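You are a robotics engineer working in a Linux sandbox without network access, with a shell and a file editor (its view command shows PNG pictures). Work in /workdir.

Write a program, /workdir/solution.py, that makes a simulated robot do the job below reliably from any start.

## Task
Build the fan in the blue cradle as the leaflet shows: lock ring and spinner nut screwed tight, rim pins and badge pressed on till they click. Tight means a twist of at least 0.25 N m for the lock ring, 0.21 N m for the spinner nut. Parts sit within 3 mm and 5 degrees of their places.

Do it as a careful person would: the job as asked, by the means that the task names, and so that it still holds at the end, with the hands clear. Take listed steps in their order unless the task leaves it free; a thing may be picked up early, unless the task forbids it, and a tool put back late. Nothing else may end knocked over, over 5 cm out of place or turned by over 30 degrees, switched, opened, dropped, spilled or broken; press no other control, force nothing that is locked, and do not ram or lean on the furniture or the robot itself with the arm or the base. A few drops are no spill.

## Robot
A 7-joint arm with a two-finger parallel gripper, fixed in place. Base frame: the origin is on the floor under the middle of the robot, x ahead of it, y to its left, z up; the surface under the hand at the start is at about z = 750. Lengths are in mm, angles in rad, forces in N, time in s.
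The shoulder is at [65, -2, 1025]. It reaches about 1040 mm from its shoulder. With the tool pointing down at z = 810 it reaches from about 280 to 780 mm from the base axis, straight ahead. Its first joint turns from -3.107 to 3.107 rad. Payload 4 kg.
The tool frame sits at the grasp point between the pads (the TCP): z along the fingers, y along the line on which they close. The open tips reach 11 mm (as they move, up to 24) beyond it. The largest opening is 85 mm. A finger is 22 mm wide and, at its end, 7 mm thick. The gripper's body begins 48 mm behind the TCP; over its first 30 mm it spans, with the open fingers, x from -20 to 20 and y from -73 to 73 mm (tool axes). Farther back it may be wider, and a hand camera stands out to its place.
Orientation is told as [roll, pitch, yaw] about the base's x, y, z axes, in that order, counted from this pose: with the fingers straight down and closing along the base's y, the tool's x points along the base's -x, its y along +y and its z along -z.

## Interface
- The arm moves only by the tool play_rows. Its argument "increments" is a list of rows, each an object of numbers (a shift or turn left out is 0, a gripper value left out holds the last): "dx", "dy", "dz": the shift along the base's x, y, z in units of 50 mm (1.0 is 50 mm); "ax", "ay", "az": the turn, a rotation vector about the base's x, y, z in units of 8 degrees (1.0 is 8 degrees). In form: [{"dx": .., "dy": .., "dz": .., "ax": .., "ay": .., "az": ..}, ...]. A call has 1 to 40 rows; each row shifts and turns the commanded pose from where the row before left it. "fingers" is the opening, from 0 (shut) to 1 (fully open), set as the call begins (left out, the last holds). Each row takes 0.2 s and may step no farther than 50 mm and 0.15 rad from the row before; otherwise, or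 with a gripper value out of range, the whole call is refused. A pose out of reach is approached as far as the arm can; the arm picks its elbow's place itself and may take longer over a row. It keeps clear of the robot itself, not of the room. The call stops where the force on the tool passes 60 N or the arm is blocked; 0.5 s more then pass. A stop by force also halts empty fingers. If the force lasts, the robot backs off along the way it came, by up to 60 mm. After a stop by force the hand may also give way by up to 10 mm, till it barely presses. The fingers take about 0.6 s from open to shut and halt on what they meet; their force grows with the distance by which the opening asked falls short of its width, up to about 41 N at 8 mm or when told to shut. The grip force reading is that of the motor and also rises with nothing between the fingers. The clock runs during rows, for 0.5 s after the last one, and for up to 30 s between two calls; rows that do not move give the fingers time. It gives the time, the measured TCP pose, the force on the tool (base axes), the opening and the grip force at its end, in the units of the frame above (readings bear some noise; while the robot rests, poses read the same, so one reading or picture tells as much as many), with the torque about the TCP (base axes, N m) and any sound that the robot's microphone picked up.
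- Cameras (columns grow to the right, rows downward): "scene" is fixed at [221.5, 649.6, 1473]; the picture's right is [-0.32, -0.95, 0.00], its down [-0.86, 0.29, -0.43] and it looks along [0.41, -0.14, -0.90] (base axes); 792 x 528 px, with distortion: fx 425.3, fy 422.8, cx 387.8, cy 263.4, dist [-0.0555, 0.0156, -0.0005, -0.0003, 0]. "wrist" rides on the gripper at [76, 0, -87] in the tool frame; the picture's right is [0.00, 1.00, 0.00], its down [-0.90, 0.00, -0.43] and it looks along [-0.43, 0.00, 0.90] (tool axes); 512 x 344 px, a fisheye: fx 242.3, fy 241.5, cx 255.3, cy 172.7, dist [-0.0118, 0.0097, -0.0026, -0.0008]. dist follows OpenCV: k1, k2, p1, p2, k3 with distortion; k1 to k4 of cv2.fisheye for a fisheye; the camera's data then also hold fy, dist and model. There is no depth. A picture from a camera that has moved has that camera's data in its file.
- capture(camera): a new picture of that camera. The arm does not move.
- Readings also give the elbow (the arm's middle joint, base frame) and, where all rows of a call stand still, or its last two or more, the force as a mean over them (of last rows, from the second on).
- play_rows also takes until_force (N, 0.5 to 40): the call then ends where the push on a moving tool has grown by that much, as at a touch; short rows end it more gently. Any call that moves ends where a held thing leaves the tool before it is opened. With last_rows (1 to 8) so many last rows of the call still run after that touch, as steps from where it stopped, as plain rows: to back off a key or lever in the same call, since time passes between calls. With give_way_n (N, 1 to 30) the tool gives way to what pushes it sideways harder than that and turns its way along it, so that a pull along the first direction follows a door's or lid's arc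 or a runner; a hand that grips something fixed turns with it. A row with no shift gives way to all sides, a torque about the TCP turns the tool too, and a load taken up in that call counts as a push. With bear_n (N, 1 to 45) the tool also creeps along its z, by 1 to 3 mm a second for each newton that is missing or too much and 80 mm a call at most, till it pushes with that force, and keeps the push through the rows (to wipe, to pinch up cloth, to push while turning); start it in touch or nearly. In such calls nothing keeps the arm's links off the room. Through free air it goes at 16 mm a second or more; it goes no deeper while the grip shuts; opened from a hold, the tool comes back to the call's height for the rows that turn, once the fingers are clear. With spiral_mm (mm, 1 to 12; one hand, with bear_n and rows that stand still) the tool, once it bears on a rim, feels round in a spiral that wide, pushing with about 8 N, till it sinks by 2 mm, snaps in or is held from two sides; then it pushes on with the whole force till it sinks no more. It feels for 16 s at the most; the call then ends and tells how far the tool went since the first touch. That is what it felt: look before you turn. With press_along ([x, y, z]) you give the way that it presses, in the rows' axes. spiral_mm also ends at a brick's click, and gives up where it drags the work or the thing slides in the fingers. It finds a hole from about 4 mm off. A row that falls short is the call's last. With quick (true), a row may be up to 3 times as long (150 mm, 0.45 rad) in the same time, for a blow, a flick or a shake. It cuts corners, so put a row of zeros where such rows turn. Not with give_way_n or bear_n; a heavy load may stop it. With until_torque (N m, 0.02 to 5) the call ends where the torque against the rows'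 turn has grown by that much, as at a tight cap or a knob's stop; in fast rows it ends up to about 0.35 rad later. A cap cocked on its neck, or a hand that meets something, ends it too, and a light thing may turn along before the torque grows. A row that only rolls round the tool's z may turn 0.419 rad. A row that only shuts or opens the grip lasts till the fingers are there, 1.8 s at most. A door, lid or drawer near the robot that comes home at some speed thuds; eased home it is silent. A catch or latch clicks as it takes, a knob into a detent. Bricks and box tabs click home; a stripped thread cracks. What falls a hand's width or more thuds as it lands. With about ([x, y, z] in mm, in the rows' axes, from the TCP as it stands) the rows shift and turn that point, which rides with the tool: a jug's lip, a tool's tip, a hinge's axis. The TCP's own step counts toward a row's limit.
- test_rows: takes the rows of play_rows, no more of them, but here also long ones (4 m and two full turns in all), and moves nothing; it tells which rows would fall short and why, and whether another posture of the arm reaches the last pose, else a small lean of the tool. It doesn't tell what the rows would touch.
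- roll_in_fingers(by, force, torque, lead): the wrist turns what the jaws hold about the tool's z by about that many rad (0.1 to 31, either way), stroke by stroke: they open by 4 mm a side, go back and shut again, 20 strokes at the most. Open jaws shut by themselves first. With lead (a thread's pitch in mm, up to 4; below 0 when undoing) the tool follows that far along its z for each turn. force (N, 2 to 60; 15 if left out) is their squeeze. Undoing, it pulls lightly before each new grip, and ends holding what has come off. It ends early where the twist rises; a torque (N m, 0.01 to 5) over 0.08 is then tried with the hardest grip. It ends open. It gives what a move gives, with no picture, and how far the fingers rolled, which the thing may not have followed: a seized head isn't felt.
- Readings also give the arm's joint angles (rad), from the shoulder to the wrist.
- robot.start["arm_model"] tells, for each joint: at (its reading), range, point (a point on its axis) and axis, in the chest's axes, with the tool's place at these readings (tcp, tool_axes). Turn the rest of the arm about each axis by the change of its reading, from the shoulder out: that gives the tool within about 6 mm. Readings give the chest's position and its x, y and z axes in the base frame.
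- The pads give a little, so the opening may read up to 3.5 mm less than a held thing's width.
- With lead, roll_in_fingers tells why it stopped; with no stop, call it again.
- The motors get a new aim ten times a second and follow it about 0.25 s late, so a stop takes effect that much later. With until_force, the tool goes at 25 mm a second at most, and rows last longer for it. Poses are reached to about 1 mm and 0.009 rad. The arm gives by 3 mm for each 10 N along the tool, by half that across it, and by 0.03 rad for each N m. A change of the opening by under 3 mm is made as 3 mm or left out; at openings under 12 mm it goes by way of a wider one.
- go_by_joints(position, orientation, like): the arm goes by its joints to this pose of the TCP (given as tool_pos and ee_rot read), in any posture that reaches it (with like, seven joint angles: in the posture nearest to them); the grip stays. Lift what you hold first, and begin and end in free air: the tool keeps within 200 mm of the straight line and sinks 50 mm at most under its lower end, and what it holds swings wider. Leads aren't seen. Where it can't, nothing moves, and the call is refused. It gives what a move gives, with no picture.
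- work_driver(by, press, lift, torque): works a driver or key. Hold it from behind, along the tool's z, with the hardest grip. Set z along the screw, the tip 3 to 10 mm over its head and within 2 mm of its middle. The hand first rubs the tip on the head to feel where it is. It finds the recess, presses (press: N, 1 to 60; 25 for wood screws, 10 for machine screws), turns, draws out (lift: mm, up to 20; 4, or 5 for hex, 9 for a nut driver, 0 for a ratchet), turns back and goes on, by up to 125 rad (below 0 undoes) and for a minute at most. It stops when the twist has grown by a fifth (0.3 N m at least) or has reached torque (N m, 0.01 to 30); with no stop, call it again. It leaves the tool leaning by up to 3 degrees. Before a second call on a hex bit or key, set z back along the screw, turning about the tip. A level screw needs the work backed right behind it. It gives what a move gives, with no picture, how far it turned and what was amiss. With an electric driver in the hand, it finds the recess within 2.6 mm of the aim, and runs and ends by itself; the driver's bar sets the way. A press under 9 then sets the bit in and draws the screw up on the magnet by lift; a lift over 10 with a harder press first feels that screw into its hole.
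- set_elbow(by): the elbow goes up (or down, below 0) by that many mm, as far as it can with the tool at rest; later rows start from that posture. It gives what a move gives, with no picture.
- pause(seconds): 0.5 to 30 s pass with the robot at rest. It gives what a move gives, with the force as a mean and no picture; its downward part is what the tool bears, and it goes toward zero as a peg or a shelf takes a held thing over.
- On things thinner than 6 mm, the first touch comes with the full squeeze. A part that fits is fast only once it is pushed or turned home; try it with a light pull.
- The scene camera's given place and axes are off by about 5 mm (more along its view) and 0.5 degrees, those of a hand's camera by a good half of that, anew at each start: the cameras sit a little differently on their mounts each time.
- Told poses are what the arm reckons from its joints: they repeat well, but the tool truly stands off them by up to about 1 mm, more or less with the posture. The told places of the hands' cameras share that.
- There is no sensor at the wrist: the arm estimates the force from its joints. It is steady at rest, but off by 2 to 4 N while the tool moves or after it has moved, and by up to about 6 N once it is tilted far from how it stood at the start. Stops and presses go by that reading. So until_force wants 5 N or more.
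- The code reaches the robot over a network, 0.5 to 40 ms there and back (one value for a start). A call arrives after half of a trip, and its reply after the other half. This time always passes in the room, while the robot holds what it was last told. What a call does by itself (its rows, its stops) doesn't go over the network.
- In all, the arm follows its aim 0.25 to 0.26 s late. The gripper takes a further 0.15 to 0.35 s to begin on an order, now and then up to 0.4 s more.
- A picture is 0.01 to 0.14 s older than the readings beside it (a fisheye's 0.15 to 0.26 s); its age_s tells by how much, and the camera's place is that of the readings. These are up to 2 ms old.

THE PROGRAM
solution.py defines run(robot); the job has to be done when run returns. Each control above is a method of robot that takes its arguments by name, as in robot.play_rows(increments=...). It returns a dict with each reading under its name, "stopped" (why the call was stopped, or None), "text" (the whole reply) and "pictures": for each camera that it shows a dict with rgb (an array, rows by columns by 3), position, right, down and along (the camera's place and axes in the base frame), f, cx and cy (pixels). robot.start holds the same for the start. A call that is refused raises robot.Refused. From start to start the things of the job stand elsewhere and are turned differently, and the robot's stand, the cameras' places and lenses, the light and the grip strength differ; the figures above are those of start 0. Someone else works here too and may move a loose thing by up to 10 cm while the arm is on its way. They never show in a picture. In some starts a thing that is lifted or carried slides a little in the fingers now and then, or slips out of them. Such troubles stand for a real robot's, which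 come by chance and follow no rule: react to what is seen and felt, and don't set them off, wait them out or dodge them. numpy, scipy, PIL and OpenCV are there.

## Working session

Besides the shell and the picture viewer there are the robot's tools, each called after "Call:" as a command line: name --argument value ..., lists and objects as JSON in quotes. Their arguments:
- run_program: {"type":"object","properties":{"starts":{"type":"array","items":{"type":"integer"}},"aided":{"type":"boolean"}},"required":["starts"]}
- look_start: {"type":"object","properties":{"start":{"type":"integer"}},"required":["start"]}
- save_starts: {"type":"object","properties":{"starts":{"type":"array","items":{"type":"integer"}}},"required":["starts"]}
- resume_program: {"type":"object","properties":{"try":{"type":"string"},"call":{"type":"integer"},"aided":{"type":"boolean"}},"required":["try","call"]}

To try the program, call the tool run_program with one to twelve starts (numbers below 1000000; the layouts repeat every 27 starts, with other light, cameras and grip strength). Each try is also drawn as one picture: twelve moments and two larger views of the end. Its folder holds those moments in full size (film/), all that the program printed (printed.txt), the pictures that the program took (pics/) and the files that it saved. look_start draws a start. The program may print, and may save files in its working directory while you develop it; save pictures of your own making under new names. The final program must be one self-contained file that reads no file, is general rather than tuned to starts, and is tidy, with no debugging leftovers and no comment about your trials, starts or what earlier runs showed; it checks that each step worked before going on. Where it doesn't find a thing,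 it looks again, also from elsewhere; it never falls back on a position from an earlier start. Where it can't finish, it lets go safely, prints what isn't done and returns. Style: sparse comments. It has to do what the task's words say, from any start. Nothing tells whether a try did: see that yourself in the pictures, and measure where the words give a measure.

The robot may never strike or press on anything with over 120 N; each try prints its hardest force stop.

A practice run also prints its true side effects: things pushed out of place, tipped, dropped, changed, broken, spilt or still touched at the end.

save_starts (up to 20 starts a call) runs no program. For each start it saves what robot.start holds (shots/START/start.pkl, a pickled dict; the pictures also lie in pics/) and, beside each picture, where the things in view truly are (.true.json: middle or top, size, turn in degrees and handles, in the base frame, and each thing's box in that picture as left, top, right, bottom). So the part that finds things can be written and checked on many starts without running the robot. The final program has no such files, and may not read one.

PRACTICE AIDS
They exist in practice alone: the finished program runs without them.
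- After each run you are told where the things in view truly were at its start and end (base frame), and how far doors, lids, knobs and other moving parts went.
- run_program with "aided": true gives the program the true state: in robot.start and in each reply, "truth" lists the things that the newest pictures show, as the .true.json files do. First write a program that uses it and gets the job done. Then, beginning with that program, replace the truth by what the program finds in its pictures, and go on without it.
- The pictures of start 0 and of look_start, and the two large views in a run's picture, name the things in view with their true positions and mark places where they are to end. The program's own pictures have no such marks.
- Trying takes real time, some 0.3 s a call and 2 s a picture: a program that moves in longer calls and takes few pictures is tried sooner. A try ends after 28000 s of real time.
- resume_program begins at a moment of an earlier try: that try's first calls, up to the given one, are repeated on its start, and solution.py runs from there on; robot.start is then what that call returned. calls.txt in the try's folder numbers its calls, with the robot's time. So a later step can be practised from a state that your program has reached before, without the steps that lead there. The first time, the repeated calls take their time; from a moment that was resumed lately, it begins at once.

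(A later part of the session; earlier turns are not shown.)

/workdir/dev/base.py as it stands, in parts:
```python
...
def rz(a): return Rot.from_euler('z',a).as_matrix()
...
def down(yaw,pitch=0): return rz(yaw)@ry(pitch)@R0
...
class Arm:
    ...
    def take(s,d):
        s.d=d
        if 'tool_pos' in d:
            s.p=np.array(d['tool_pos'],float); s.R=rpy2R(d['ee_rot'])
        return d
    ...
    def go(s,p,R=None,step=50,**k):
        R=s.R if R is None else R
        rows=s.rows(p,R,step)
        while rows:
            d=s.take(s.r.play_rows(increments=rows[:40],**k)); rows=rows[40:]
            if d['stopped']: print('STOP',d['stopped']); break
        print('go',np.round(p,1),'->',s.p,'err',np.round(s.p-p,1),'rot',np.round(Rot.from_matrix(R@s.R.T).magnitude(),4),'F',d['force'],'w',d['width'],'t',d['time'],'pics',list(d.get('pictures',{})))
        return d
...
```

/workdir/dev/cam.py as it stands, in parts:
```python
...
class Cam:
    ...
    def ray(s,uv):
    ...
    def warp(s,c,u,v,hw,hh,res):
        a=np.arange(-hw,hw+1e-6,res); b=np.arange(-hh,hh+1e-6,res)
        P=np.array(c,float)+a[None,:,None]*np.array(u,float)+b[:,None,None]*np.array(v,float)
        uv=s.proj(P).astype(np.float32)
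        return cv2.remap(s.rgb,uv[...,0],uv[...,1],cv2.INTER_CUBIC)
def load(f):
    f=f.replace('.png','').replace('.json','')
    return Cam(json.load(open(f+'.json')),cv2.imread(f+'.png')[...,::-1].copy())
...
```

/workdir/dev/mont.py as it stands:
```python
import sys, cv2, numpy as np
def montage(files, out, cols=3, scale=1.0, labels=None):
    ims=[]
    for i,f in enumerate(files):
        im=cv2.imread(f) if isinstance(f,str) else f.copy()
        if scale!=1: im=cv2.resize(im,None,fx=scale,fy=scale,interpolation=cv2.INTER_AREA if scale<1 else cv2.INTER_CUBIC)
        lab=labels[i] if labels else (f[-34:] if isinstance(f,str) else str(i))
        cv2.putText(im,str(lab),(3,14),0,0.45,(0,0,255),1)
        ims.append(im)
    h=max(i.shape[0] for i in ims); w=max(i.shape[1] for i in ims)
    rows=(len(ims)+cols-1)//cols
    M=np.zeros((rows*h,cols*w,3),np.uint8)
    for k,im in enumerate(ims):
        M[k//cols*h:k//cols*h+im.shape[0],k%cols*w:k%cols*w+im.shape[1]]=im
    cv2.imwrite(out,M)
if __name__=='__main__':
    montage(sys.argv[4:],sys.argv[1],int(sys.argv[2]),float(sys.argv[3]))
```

View /workdir/view/m1.png

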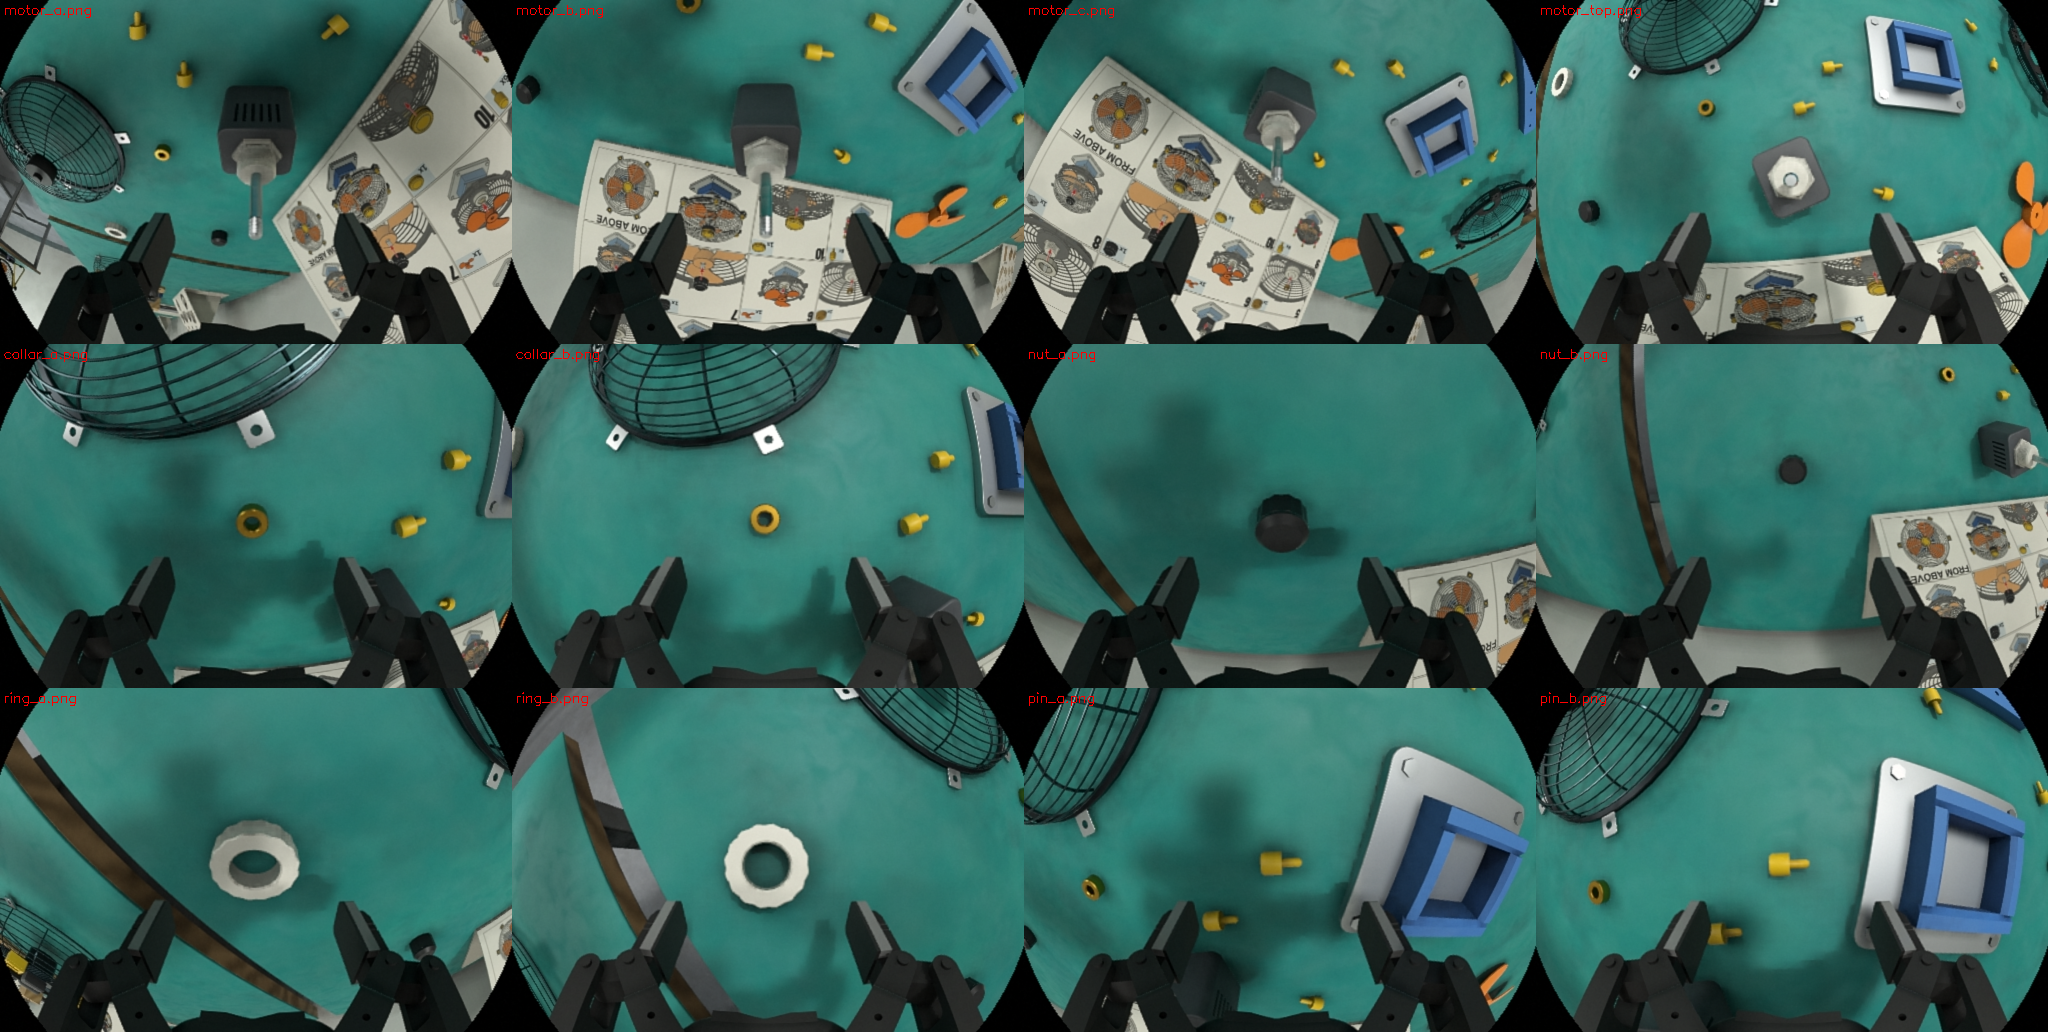

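View /workdir/view/m2.png

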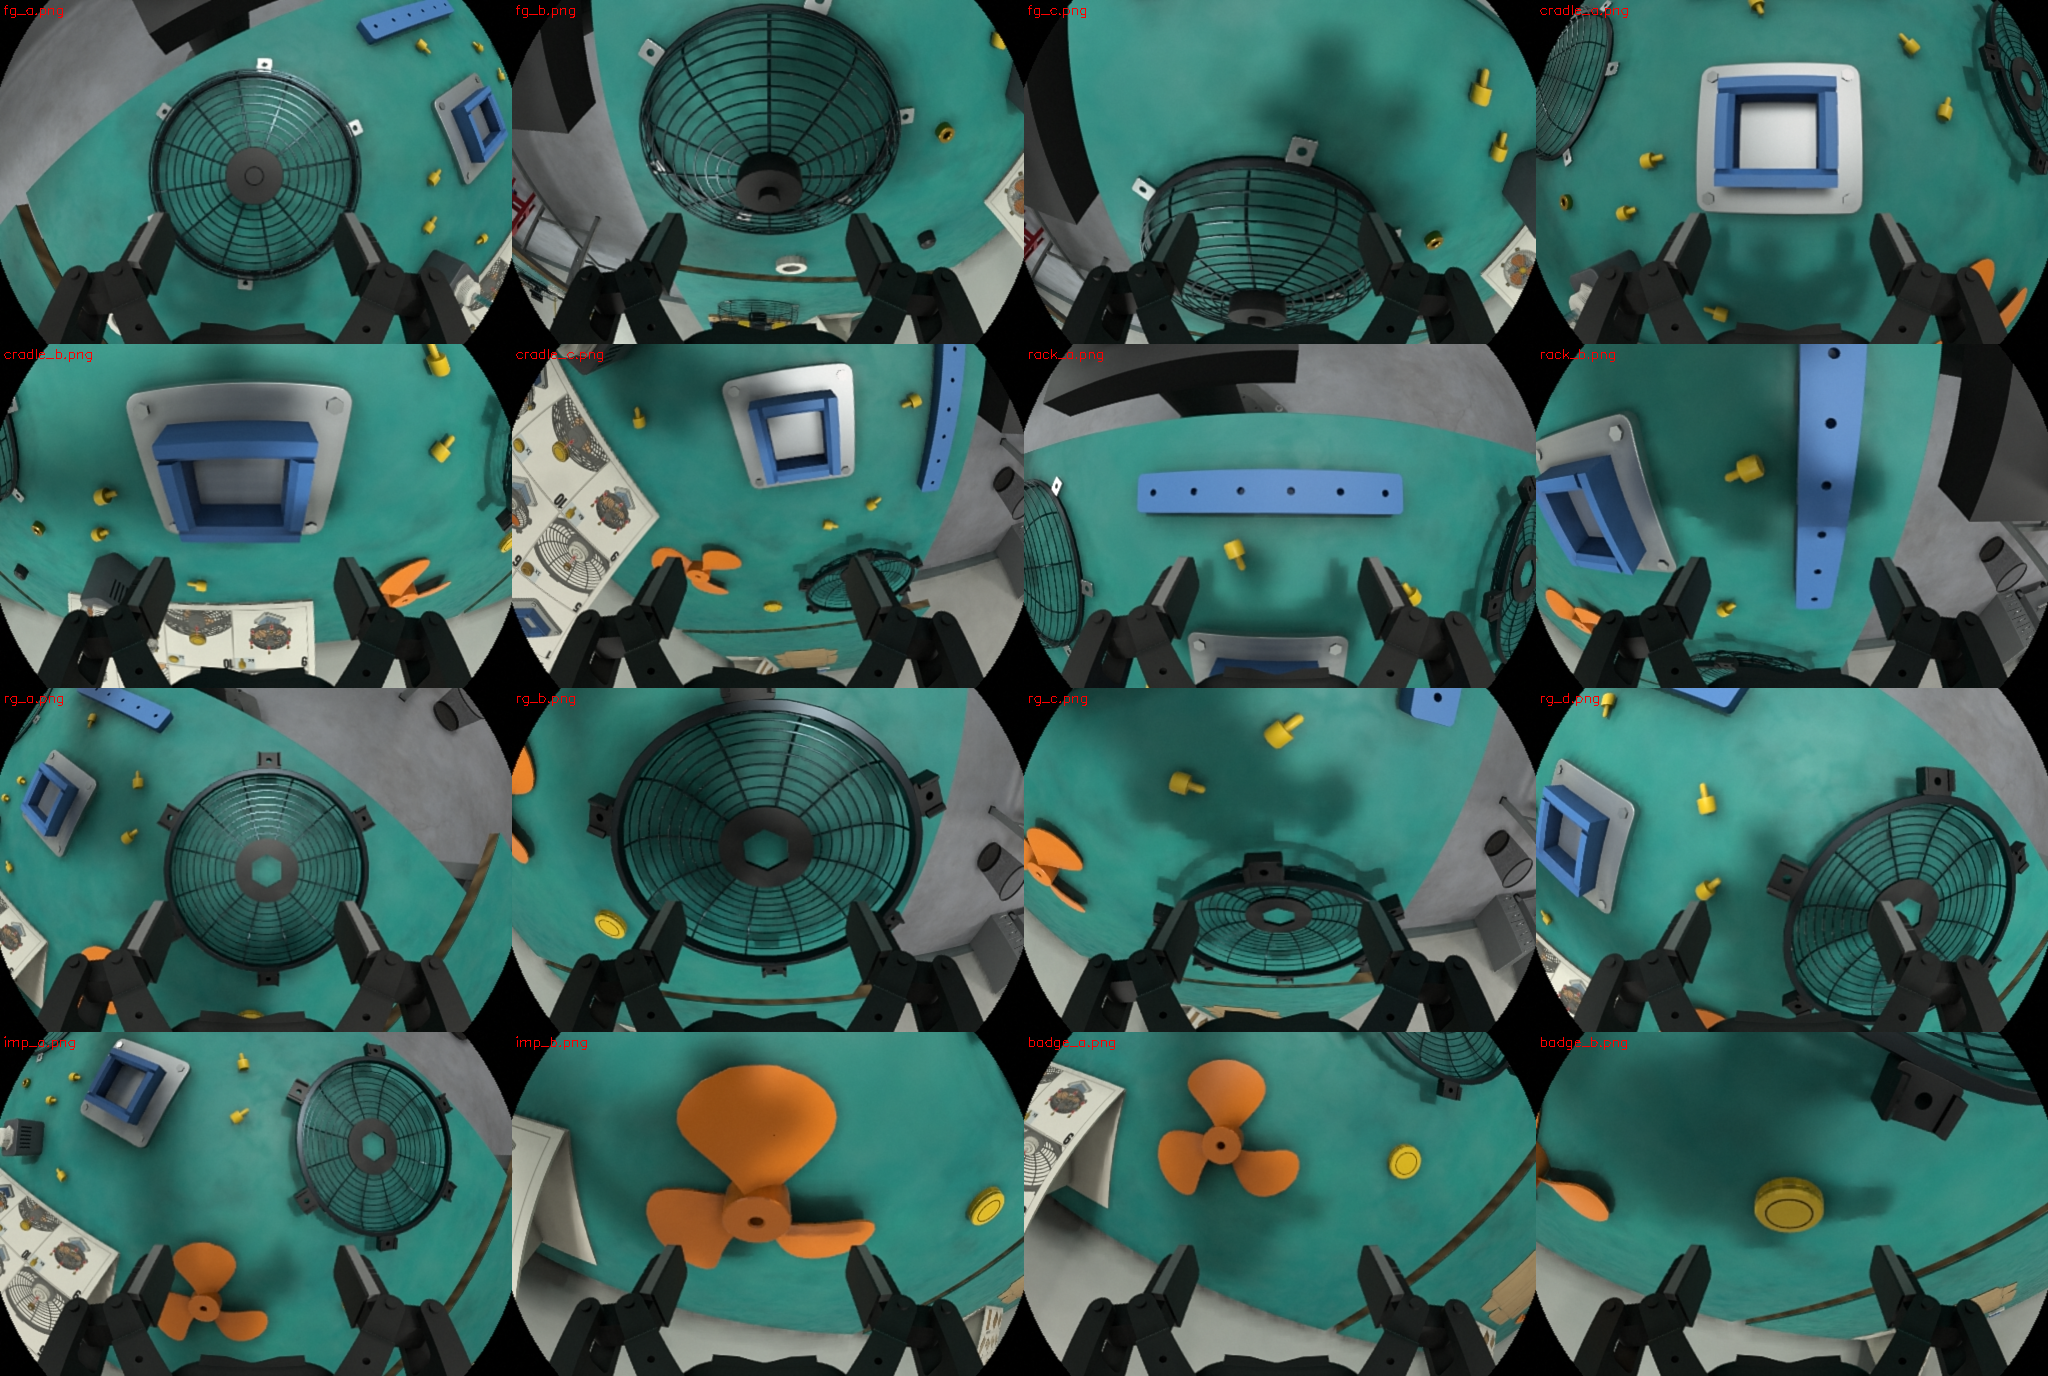

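```bash
cd /workdir; cat >> dev/cam.py <<'E'
def grid(c,ctr,u,v,hw,hh,res,step=10,gain=1.0,gamma=1.0):
    im=c.warp(ctr,u,v,hw,hh,res)
    im=(np.clip((im/255.*gain),0,1)**gamma*255).astype(np.uint8)
    im=np.ascontiguousarray(im[...,::-1])
    for t in range(-int(hw//step)*step,int(hw)+1,step):
        x=int(round((t+hw)/res)); cv2.line(im,(x,im.shape[0]-8),(x,im.shape[0]),(255,255,255),1); cv2.putText(im,str(t),(x-10,im.shape[0]-10),0,0.35,(255,255,255),1)
        for s in range(-int(hh//step)*step,int(hh)+1,step):
            cv2.circle(im,(x,int(round((s+hh)/res))),1,(255,0,255) if t or s else (0,0,255),-1)
    for t in range(-int(hh//step)*step,int(hh)+1,step):
        y=int(round((t+hh)/res)); cv2.line(im,(0,y),(8,y),(255,255,255),1); cv2.putText(im,str(-t),(10,y+4),0,0.35,(255,255,255),1)
    return im
def tri(obs):
    A=np.zeros((3,3));b=np.zeros(3)
    for f,uv in obs:
        c=load(f) if isinstance(f,str) else f; d=c.ray(uv); P=np.eye(3)-np.outer(d,d); A+=P; b+=P@c.o
    return np.linalg.solve(A,b)
E
python3 - <<'E'
import sys,glob; sys.path.insert(0,'/workdir/dev')
from cam import *
from mont import montage
from base import rz
d='runs/006_start3/'
ims=[]
Z=np.array([0,0,-1.])
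def side(f,ctr,hw,hh,res,**k):
    c=load(d+f); v=np.array(ctr)-c.o; v[2]=0; v/=np.linalg.norm(v)
    return grid(c,ctr,np.cross(v,[0,0,1]),Z,hw,hh,res,**k)
def top(f,ctr,yaw,hw,hh,res,**k):
    c=load(d+f); R=rz(np.radians(yaw))
    return grid(c,ctr,R[:,0],-R[:,1],hw,hh,res,**k)
ims=[side('motor_a',[608,35,830],40,60,0.17,gamma=.7),side('motor_b',[608,35,830],40,60,0.17,gamma=.7),top('motor_top',[608,35,814],24,40,60,0.17,gamma=.8),top('cradle_a',[490,203,780],4,40,60,0.17)]
montage(ims,'view/m1.png',4,1,labels=['']*12)
E
```

```text
(no output)
```

View /workdir/view/m1.png

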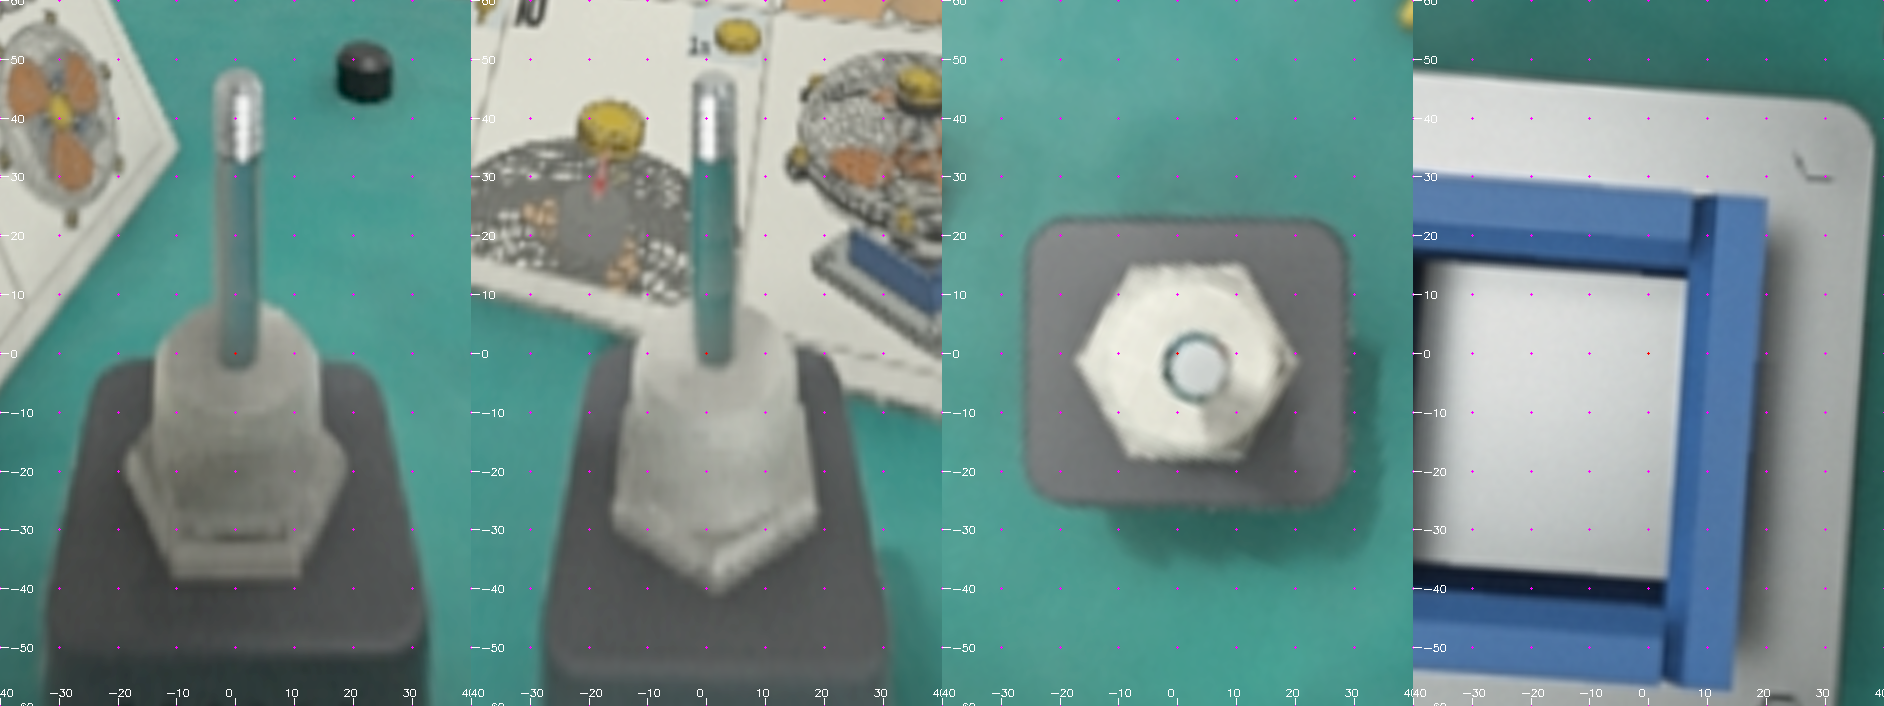

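```bash
cd /workdir; cat > dev/meas.py <<'E'
import sys,glob; sys.path.insert(0,'/workdir/dev')
from cam import *
from mont import montage
from base import rz
Z=np.array([0,0,-1.])
def side(f,ctr,hw,hh,res,**k):
    c=load(f); v=np.array(ctr)-c.o; v[2]=0; v/=np.linalg.norm(v)
    return grid(c,ctr,np.cross(v,[0,0,1]),Z,hw,hh,res,**k)
def top(f,ctr,yaw,hw,hh,res,**k):
    c=load(f); R=rz(np.radians(yaw))
    return grid(c,ctr,R[:,0],-R[:,1],hw,hh,res,**k)
E
python3 - <<'E'
import sys; sys.path.insert(0,'/workdir/dev')
from meas import *
d='runs/006_start3/'
print('cradle top corner',tri([(d+'cradle_a',(1837-1536,76)),(d+'cradle_b',(317,424-344+14))]))
print('cradle top corner2',tri([(d+'cradle_a',(1715-1536,187)),(d+'cradle_b',(179,541-344))]))
print('bolt',tri([(d+'cradle_a',(1847-1536,76)),(d+'cradle_b',(335,405-344))]))
print('bolt',tri([(d+'cradle_a',(1713-1536,77)),(d+'cradle_b',(141,409-344))]))
print('rackhole',tri([(d+'rack_a',(1291-1024,491-344)),(d+'rack_b',(1826-1536,485-344))]))
print('rackhole',tri([(d+'rack_a',(1340-1024,492-344)),(d+'rack_b',(1822-1536,534-344))]))
print('rg lug',tri([(d+'rg_c',(1264-1024,873-688)),(d+'rg_d',(1786-1536,881-688)),(d+'rg_a',(170,818-688))]))
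print('fg tab',tri([(d+'fg_a',(355,128)),(d+'fg_c',(1302-1024,152)),(d+'collar_b',(768-512,439-344))]))
ims=[top(d+'cradle_a',[467,187,780],0,70,70,0.22),top(d+'rg_a',[384,496,752],-86,70,70,.22,gamma=.7),top(d+'rg_d',[392,384,790],-86,28,28,0.088,gamma=.6,gain=1.5),
 top(d+'pin_b',[488,81,756.5],102,20,20,0.0628,step=5),top(d+'collar_b',[388,10,752],-95,28,28,0.088,gamma=.8),side(d+'fg_b',[380,-103,800],40,40,0.1257,gamma=.6,gain=1.5)]
montage(ims,'view/m1.png',3,1,labels=['']*12)
E
```

```text
cradle top corner [431.31303042 230.70979674 782.51896794]
cradle top corner2 [508.30534805 147.53287793 784.47941995]
bolt [420.69990652 244.3734524  759.0692768 ]
bolt [420.27250249 134.43969305 759.25474116]
rackhole [291.34075622 209.61735072 697.1061135 ]
rackhole [292.7546975  255.02109625 708.42057917]
rg lug [393.57161974 382.18561207 790.96392679]
fg tab [418.31799754 -16.69076598 708.50963027]
```

View /workdir/view/m1.png

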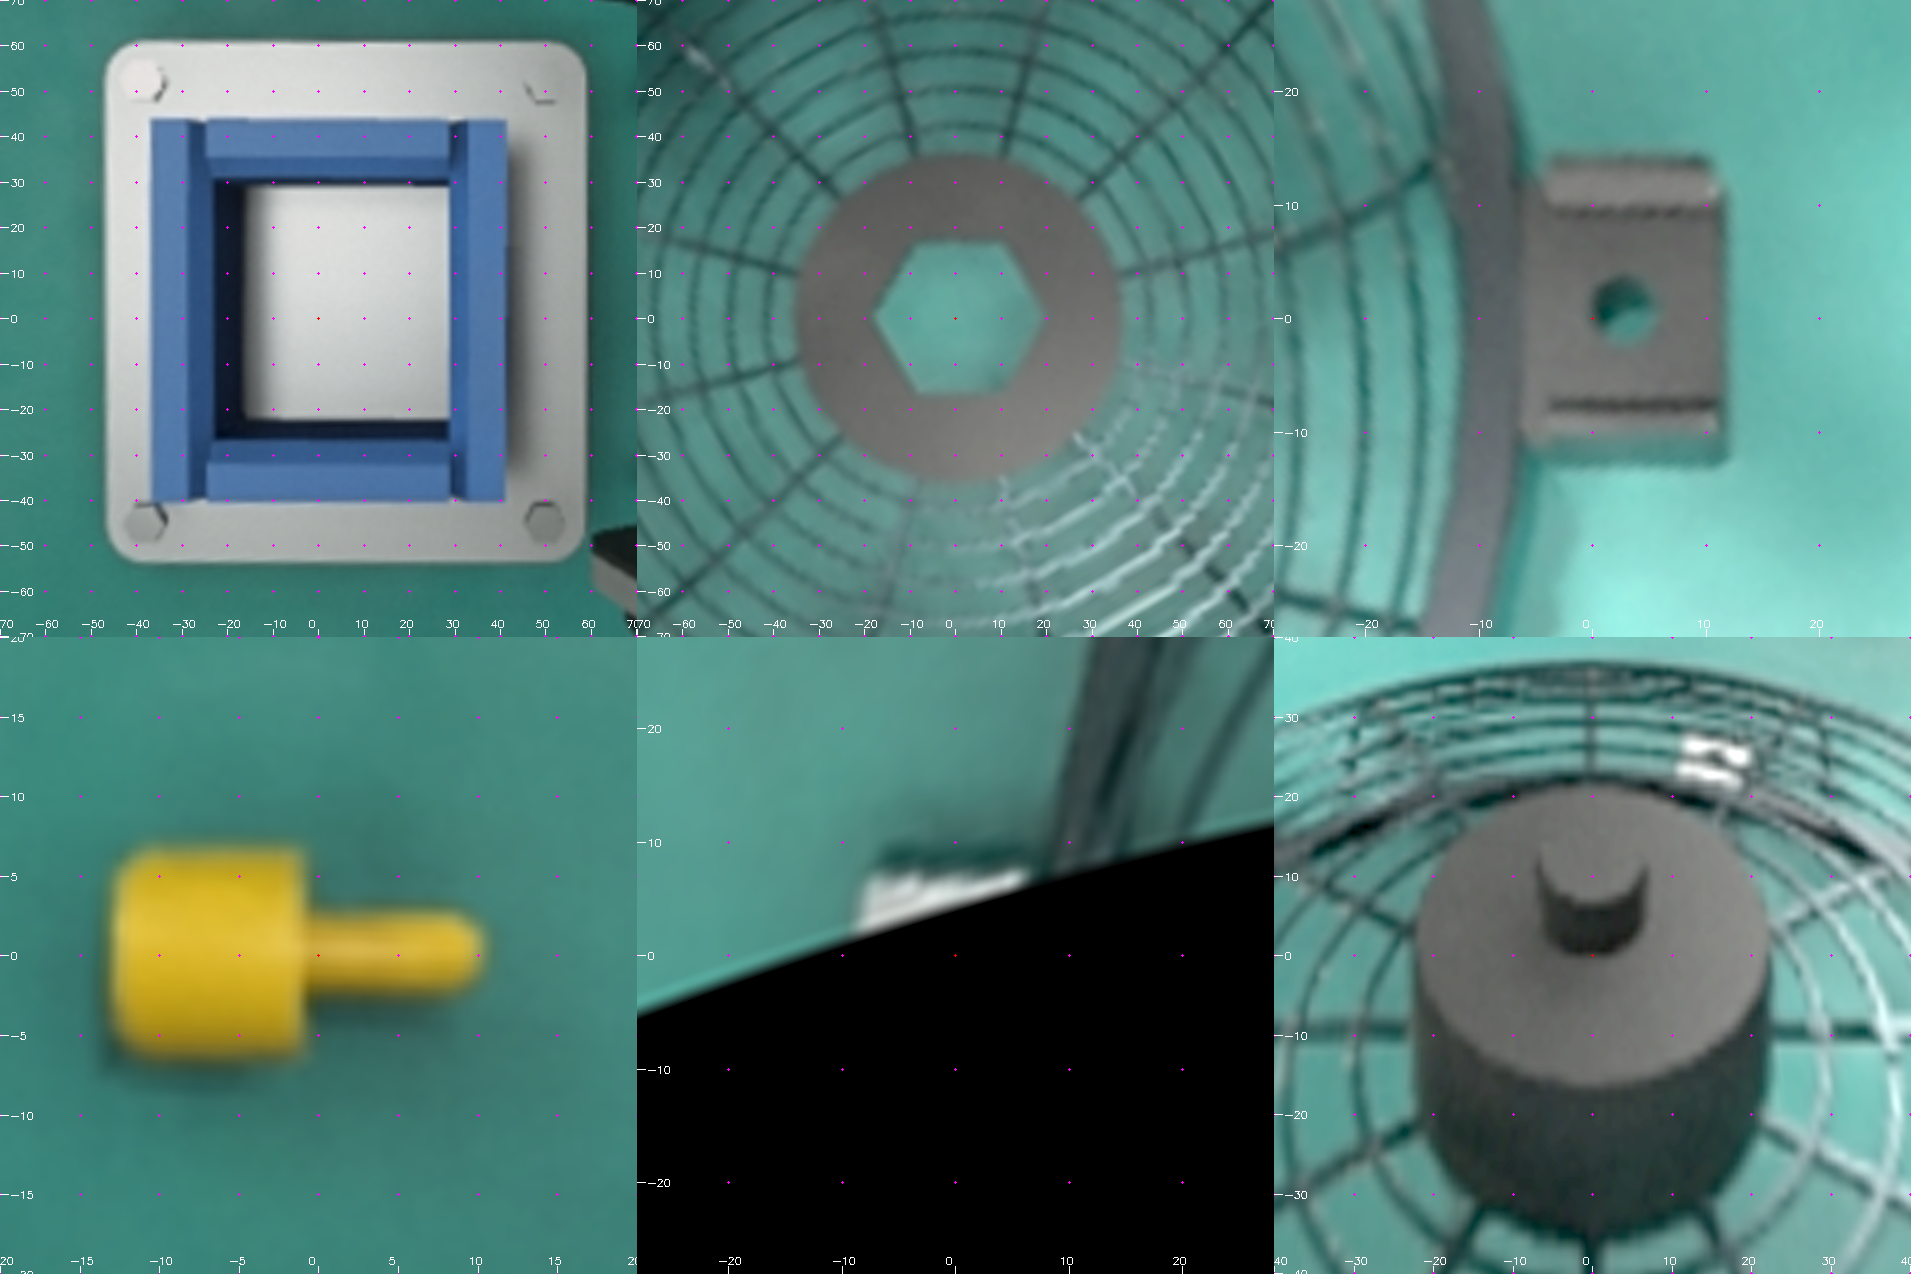

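```bash
cd /workdir; cat > solution.py <<'E'
import sys,os,time
sys.path.insert(0,'/workdir/dev')
from base import *
def run(robot):
    a=Arm(robot)
    R=down(np.radians(-90))
    t0=time.time()
    d=a.go([560,300,900],R); print(d['text']); print(d.keys())
    R=down(np.radians(-170))
    d=a.go([560,300,850],R); print(d['joint angles'])
    for i in range(4): a.go([560,300,850],R)
    for i in range(4):
        d=a.take(robot.play_rows(increments=[{}])); print('zero',a.p,d['ee_rot'],d['time'])
    for i in range(6):
        d=a.take(robot.play_rows(increments=[{'dx':0.3/50}])); print('dx.3',a.p,d['ee_rot'])
    for i in range(3):
        d=a.take(robot.pause(seconds=1)); print('pause',a.p,d['ee_rot'],d['force'])
    for i in range(4):
        a.go([560,300,800+50*(i%2)],R,step=10)
    for w in (85,50,30,13,0):
        a.go([560,300,782],R,fingers=w/85)
        d=a.take(robot.play_rows(increments=[{'dz':-2/50}]*15,until_force=6)); print(w,a.p,d['force'],d['width'],d['stopped'],d['time'])
        d=a.take(robot.pause(seconds=0.5)); print('  pause',a.p,d['force'])
        if w==0: print(d['text'])
    a.go([560,300,850],R)
    print(robot.test_rows(increments=[{'dx':8}]))
    d=a.go([900,300,850],R); print(d['text'])
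    print(time.time()-t0)
E
```

```text
(no output)
```

Call:
run_program --starts '[3]'

```text
start 3: the program ran to its end; ended at 55 s after 41 calls; force stops 0; side effects: none; picture: runs/007_start3/film.png
truly, at the start (base frame, mm): fan motor middle [608.0, 35.0, 813.0], turned 24.0 degrees; dished rear guard middle [384.0, 496.0, 772.0], turned -86.0 degrees; shaft collar middle [534.0, -56.0, 755.0], turned 74.0 degrees; small impeller middle [663.0, 418.0, 761.0], turned -165.0 degrees; small front guard middle [380.0, -103.0, 782.0], turned -95.0 degrees; lock ring middle [457.0, -338.0, 757.0], turned -27.0 degrees; spinner nut middle [656.0, -237.0, 761.0], turned -29.0 degrees; centre badge middle [569.0, 598.0, 755.0], turned -90.0 degrees; rim pin middle [346.0, 169.0, 756.0], turned 23.0 degrees; rim pin middle [488.0, 81.0, 756.0], turned 102.0 degrees; rim pin middle [379.0, 306.0, 756.0], turned -139.0 degrees; rim pin middle [439.0, 339.0, 756.0], turned 156.0 degrees; rim pin middle [625.0, 132.0, 756.0], turned -105.0 degrees; rim pin middle [536.0, 49.0, 756.0], turned 109.0 degrees; leaflet middle [789.0, 76.0, 883.0], turned -85.0 degrees
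truly, at the end (base frame, mm): fan motor middle [608.0, 35.0, 813.0], turned 24.0 degrees; dished rear guard middle [384.0, 496.0, 772.0], turned -86.0 degrees; small impeller middle [663.0, 418.0, 761.0], turned -165.0 degrees; small front guard middle [380.0, -103.0, 782.0], turned -95.0 degrees; lock ring middle [457.0, -338.0, 757.0], turned -27.0 degrees; spinner nut middle [656.0, -237.0, 761.0], turned -29.0 degrees; centre badge middle [569.0, 598.0, 755.0], turned -90.0 degrees; rim pin middle [346.0, 169.0, 756.0], turned 23.0 degrees; rim pin middle [488.0, 81.0, 756.0], turned 102.0 degrees; rim pin middle [379.0, 306.0, 756.0], turned -139.0 degrees; rim pin middle [439.0, 339.0, 756.0], turned 156.0 degrees; rim pin middle [625.0, 132.0, 756.0], turned -105.0 degrees; rim pin middle [536.0, 49.0, 756.0], turned 109.0 degrees; leaflet middle [789.0, 76.0, 883.0], turned -85.0 degrees
3 300.3 773.4] [-1.6, -0.5, -0.4] 30.4 stopped in row 8: the force on the tool changed by as much as was asked; the commanded pose now lies on the row's line, as far along as the tool got 42.0
  pause [559.6 300.4 773.3] [-0.9, -0.2, -1.4]
go [560 300 782] -> [560.  299.8 781.8] err [ 0.  -0.2 -0.2] rot 0.0124 F [-0.7, -0.2, 0.8] w 13.2 t 44.3 pics []
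13 [560.  299.7 774.2] [-1.4, -1.7, 0.9] 13.2 stopped in row 7: the force on the tool changed by as much as was asked; the commanded pose now lies on the row's line, as far along as the tool got 46.3
  pause [560.  299.7 774.3] [-0.9, -1.6, 0.0]
go [560 300 782] -> [560.  299.4 781.5] err [ 0.  -0.6 -0.5] rot 0.0035 F [0.3, -0.5, 0.0] w 0.0 t 48.6 pics []
0 [559.9 299.3 773.6] [-0.2, -1.3, 2.2] 0.0 stopped in row 7: the force on the tool changed by as much as was asked; the commanded pose now lies on the row's line, as far along as the tool got 50.5
  pause [560.1 299.5 773.5] [0.5, -1.2, 1.5]
time: 51.5
tool_pos: [560.1, 299.5, 773.5]
ee_rot: [0.0, -0.002, -2.965]
force: [0.5, -1.2, 1.5]
mean force: [0.49, -1.1, 1.47]
wrist_torque: [0.19, 0.03, -0.22]
width: 0.0
grip_force: 26.9
joint angles: [0.48, 0.932, -0.11, 1.307, 0.112, 0.911, -0.44]
elbow: [362.0, 151.0, 1276.2]
chest position: [-0.1, -0.1, 1024.9]
chest axes: [[1.0, 0.0, 0.0], [0.0, 1.0, 0.0], [0.0, 0.0, 1.0]]
go [560 300 850] -> [558.9 300.4 850.4] err [-1.1  0.4  0.4] rot 0.0029 F [-0.1, 0.0, 0.3] w 0.0 t 52.5 pics []
{'stopped': None, 'text': 'would fall short: row 1 (row 1: joint 4 at its end (1 is at the shoulder); short by 241.0 mm and 0.0 rad; no clear posture reaches the last pose from here)', 'would fall short': 'row 1 (row 1: joint 4 at its end (1 is at the shoulder); short by 241.0 mm and 0.0 rad; no clear posture reaches the last pose from here)', 'pictures': {}}
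go [900 300 850] -> [718.9 299.  849.1] err [-181.1   -1.    -0.9] rot 0.002 F [-0.4, -0.1, 0.0] w 0.0 t 55.1 pics []
time: 55.1
tool_pos: [718.9, 299.0, 849.1]
ee_rot: [0.0, 0.002, -2.967]
force: [-0.4, -0.1, 0.0]
wrist_torque: [-0.02, -0.06, 0.07]
width: 0.0
grip_force: 27.1
joint angles: [0.424, 1.374, -0.072, 0.037, 0.072, 1.73, -0.251]
elbow: [438.0, 165.0, 1108.0]
out of reach, approached as far as the arm can: row 4 (row 4: joint 4 at its end (1 is at the shoulder); short by 36.0 mm and 0.0 rad)
joints allow a turn about the tool's z of: [2.793, -3.316]
chest position: [-0.1, -0.1, 1024.9]
chest axes: [[1.0, 0.0, 0.0], [0.0, 1.0, 0.0], [0.0, 0.0, 1.0]]
28.898035049438477
```

```bash
cd /workdir; cat $(ls -d runs/* | tail -1)/printed.txt
```

```text
go [560 300 900] -> [560.9 299.3 901.5] err [ 0.9 -0.7  1.5] rot 0.0046 F [-1.6, 0.1, -0.6] w 85.2 t 3.5 pics []
time: 3.5
tool_pos: [560.9, 299.3, 901.5]
ee_rot: [0.004, 0.002, -1.572]
force: [-1.6, 0.1, -0.6]
wrist_torque: [0.05, -0.34, 0.04]
width: 85.2
grip_force: 0.1
joint angles: [0.314, 0.813, -0.463, 1.18, 0.353, 1.222, 0.799]
elbow: [350.9, 87.9, 1316.0]
joints allow a turn about the tool's z of: [4.538, -2.618]
chest position: [-0.1, -0.1, 1024.9]
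chest axes: [[1.0, 0.0, 0.0], [0.0, 1.0, 0.0], [0.0, 0.0, 1.0]]
dict_keys(['stopped', 'text', 'time', 'tool_pos', 'ee_rot', 'force', 'wrist_torque', 'width', 'grip_force', 'joint angles', 'elbow', "joints allow a turn about the tool's z of", 'chest position', 'chest axes', 'pictures'])
go [560 300 850] -> [559.6 300.8 848.7] err [-0.4  0.8 -1.3] rot 0.0058 F [-1.1, 0.0, 0.8] w 85.2 t 6.8 pics []
[0.482, 0.831, -0.11, 1.248, 0.086, 1.072, -0.422]
go [560 300 850] -> [559.9 300.7 850. ] err [-0.1  0.7  0. ] rot 0.003 F [-1.0, 1.4, 0.6] w 85.2 t 7.6 pics []
go [560 300 850] -> [559.5 299.7 849.9] err [-0.5 -0.3 -0.1] rot 0.003 F [-1.6, -0.3, 0.9] w 85.2 t 8.3 pics []
go [560 300 850] -> [559.5 299.7 850.1] err [-0.5 -0.3  0.1] rot 0.0065 F [-0.2, 0.7, -0.9] w 85.2 t 9.1 pics []
go [560 300 850] -> [560.5 299.8 849.9] err [ 0.5 -0.2 -0.1] rot 0.003 F [-0.8, 0.6, -1.2] w 85.2 t 9.8 pics []
zero [560.4 299.7 850.1] [0.0, 0.003, -2.966] 10.6
zero [560.4 299.7 850.1] [0.0, 0.003, -2.966] 11.3
zero [560.4 299.7 850.1] [0.0, 0.003, -2.966] 12.1
zero [560.4 299.7 850.1] [0.0, 0.003, -2.966] 12.8
dx.3 [560.4 299.7 850.1] [0.0, 0.003, -2.966]
dx.3 [561.7 300.5 850.1] [0.0, 0.003, -2.966]
dx.3 [561.7 300.5 850. ] [0.0, 0.003, -2.967]
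dx.3 [561.7 300.5 850.1] [0.0, 0.003, -2.967]
dx.3 [561.7 300.5 850.1] [0.0, 0.003, -2.967]
dx.3 [562.8 300.1 850. ] [0.0, 0.003, -2.967]
pause [562.7 300.2 850. ] [0.0, 0.003, -2.967] [-1.0, 1.1, -1.6]
pause [562.7 300.1 850. ] [0.0, 0.003, -2.967] [-1.1, 1.2, -1.5]
pause [562.7 300.2 850. ] [0.0, 0.003, -2.967] [-0.8, 1.2, -1.5]
go [560 300 800] -> [559.  300.3 800.3] err [-1.   0.3  0.3] rot 0.0023 F [-2.6, -1.8, 0.2] w 85.2 t 23.7 pics []
go [560 300 850] -> [560.  300.  849.3] err [ 0.   0.  -0.7] rot 0.0023 F [-1.4, -1.2, -1.7] w 85.2 t 25.2 pics []
go [560 300 800] -> [560.  299.4 799.9] err [ 0.  -0.6 -0.1] rot 0.0028 F [-0.9, -1.0, 0.5] w 85.2 t 26.8 pics []
go [560 300 850] -> [560.4 300.  850.9] err [0.4 0.  0.9] rot 0.0028 F [-0.6, 0.3, 0.1] w 85.2 t 28.5 pics []
go [560 300 782] -> [560.4 300.6 782. ] err [0.4 0.6 0. ] rot 0.003 F [0.0, -1.3, 1.5] w 85.2 t 29.5 pics []
85 [560.2 300.1 760.6] [0.7, -0.8, 3.1] 85.2 stopped in row 14: the force on the tool changed by as much as was asked; the commanded pose now lies on the row's line, as far along as the tool got 32.9
  pause [560.3 300.2 760.6] [0.8, -0.2, 3.1]
go [560 300 782] -> [560.1 300.2 781.6] err [ 0.1  0.2 -0.4] rot 0.0023 F [-1.1, -1.6, 1.5] w 50.4 t 35.2 pics []
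50 [560.1 299.8 770.6] [0.1, -0.9, 0.8] 50.4 stopped in row 10: the force on the tool changed by as much as was asked; the commanded pose now lies on the row's line, as far along as the tool got 37.6
  pause [560.2 300.1 770.5] [0.2, -0.7, 0.4]
go [560 300 782] -> [559.8 300.1 782.2] err [-0.2  0.1  0.2] rot 0.0011 F [-1.0, -0.3, -0.8] w 30.4 t 40.0 pics []
30 [559.3 300.3 773.4] [-1.6, -0.5, -0.4] 30.4 stopped in row 8: the force on the tool changed by as much as was asked; the commanded pose now lies on the row's line, as far along as the tool got 42.0
  pause [559.6 300.4 773.3] [-0.9, -0.2, -1.4]
go [560 300 782] -> [560.  299.8 781.8] err [ 0.  -0.2 -0.2] rot 0.0124 F [-0.7, -0.2, 0.8] w 13.2 t 44.3 pics []
13 [560.  299.7 774.2] [-1.4, -1.7, 0.9] 13.2 stopped in row 7: the force on the tool changed by as much as was asked; the commanded pose now lies on the row's line, as far along as the tool got 46.3
  pause [560.  299.7 774.3] [-0.9, -1.6, 0.0]
go [560 300 782] -> [560.  299.4 781.5] err [ 0.  -0.6 -0.5] rot 0.0035 F [0.3, -0.5, 0.0] w 0.0 t 48.6 pics []
0 [559.9 299.3 773.6] [-0.2, -1.3, 2.2] 0.0 stopped in row 7: the force on the tool changed by as much as was asked; the commanded pose now lies on the row's line, as far along as the tool got 50.5
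  pause [560.1 299.5 773.5] [0.5, -1.2, 1.5]
time: 51.5
tool_pos: [560.1, 299.5, 773.5]
ee_rot: [0.0, -0.002, -2.965]
force: [0.5, -1.2, 1.5]
mean force: [0.49, -1.1, 1.47]
wrist_torque: [0.19, 0.03, -0.22]
width: 0.0
grip_force: 26.9
joint angles: [0.48, 0.932, -0.11, 1.307, 0.112, 0.911, -0.44]
elbow: [362.0, 151.0, 1276.2]
chest position: [-0.1, -0.1, 1024.9]
chest axes: [[1.0, 0.0, 0.0], [0.0, 1.0, 0.0], [0.0, 0.0, 1.0]]
go [560 300 850] -> [558.9 300.4 850.4] err [-1.1  0.4  0.4] rot 0.0029 F [-0.1, 0.0, 0.3] w 0.0 t 52.5 pics []
{'stopped': None, 'text': 'would fall short: row 1 (row 1: joint 4 at its end (1 is at the shoulder); short by 241.0 mm and 0.0 rad; no clear posture reaches the last pose from here)', 'would fall short': 'row 1 (row 1: joint 4 at its end (1 is at the shoulder); short by 241.0 mm and 0.0 rad; no clear posture reaches the last pose from here)', 'pictures': {}}
go [900 300 850] -> [718.9 299.  849.1] err [-181.1   -1.    -0.9] rot 0.002 F [-0.4, -0.1, 0.0] w 0.0 t 55.1 pics []
time: 55.1
tool_pos: [718.9, 299.0, 849.1]
ee_rot: [0.0, 0.002, -2.967]
force: [-0.4, -0.1, 0.0]
wrist_torque: [-0.02, -0.06, 0.07]
width: 0.0
grip_force: 27.1
joint angles: [0.424, 1.374, -0.072, 0.037, 0.072, 1.73, -0.251]
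elbow: [438.0, 165.0, 1108.0]
out of reach, approached as far as the arm can: row 4 (row 4: joint 4 at its end (1 is at the shoulder); short by 36.0 mm and 0.0 rad)
joints allow a turn about the tool's z of: [2.793, -3.316]
chest position: [-0.1, -0.1, 1024.9]
chest axes: [[1.0, 0.0, 0.0], [0.0, 1.0, 0.0], [0.0, 0.0, 1.0]]
28.898035049438477
```

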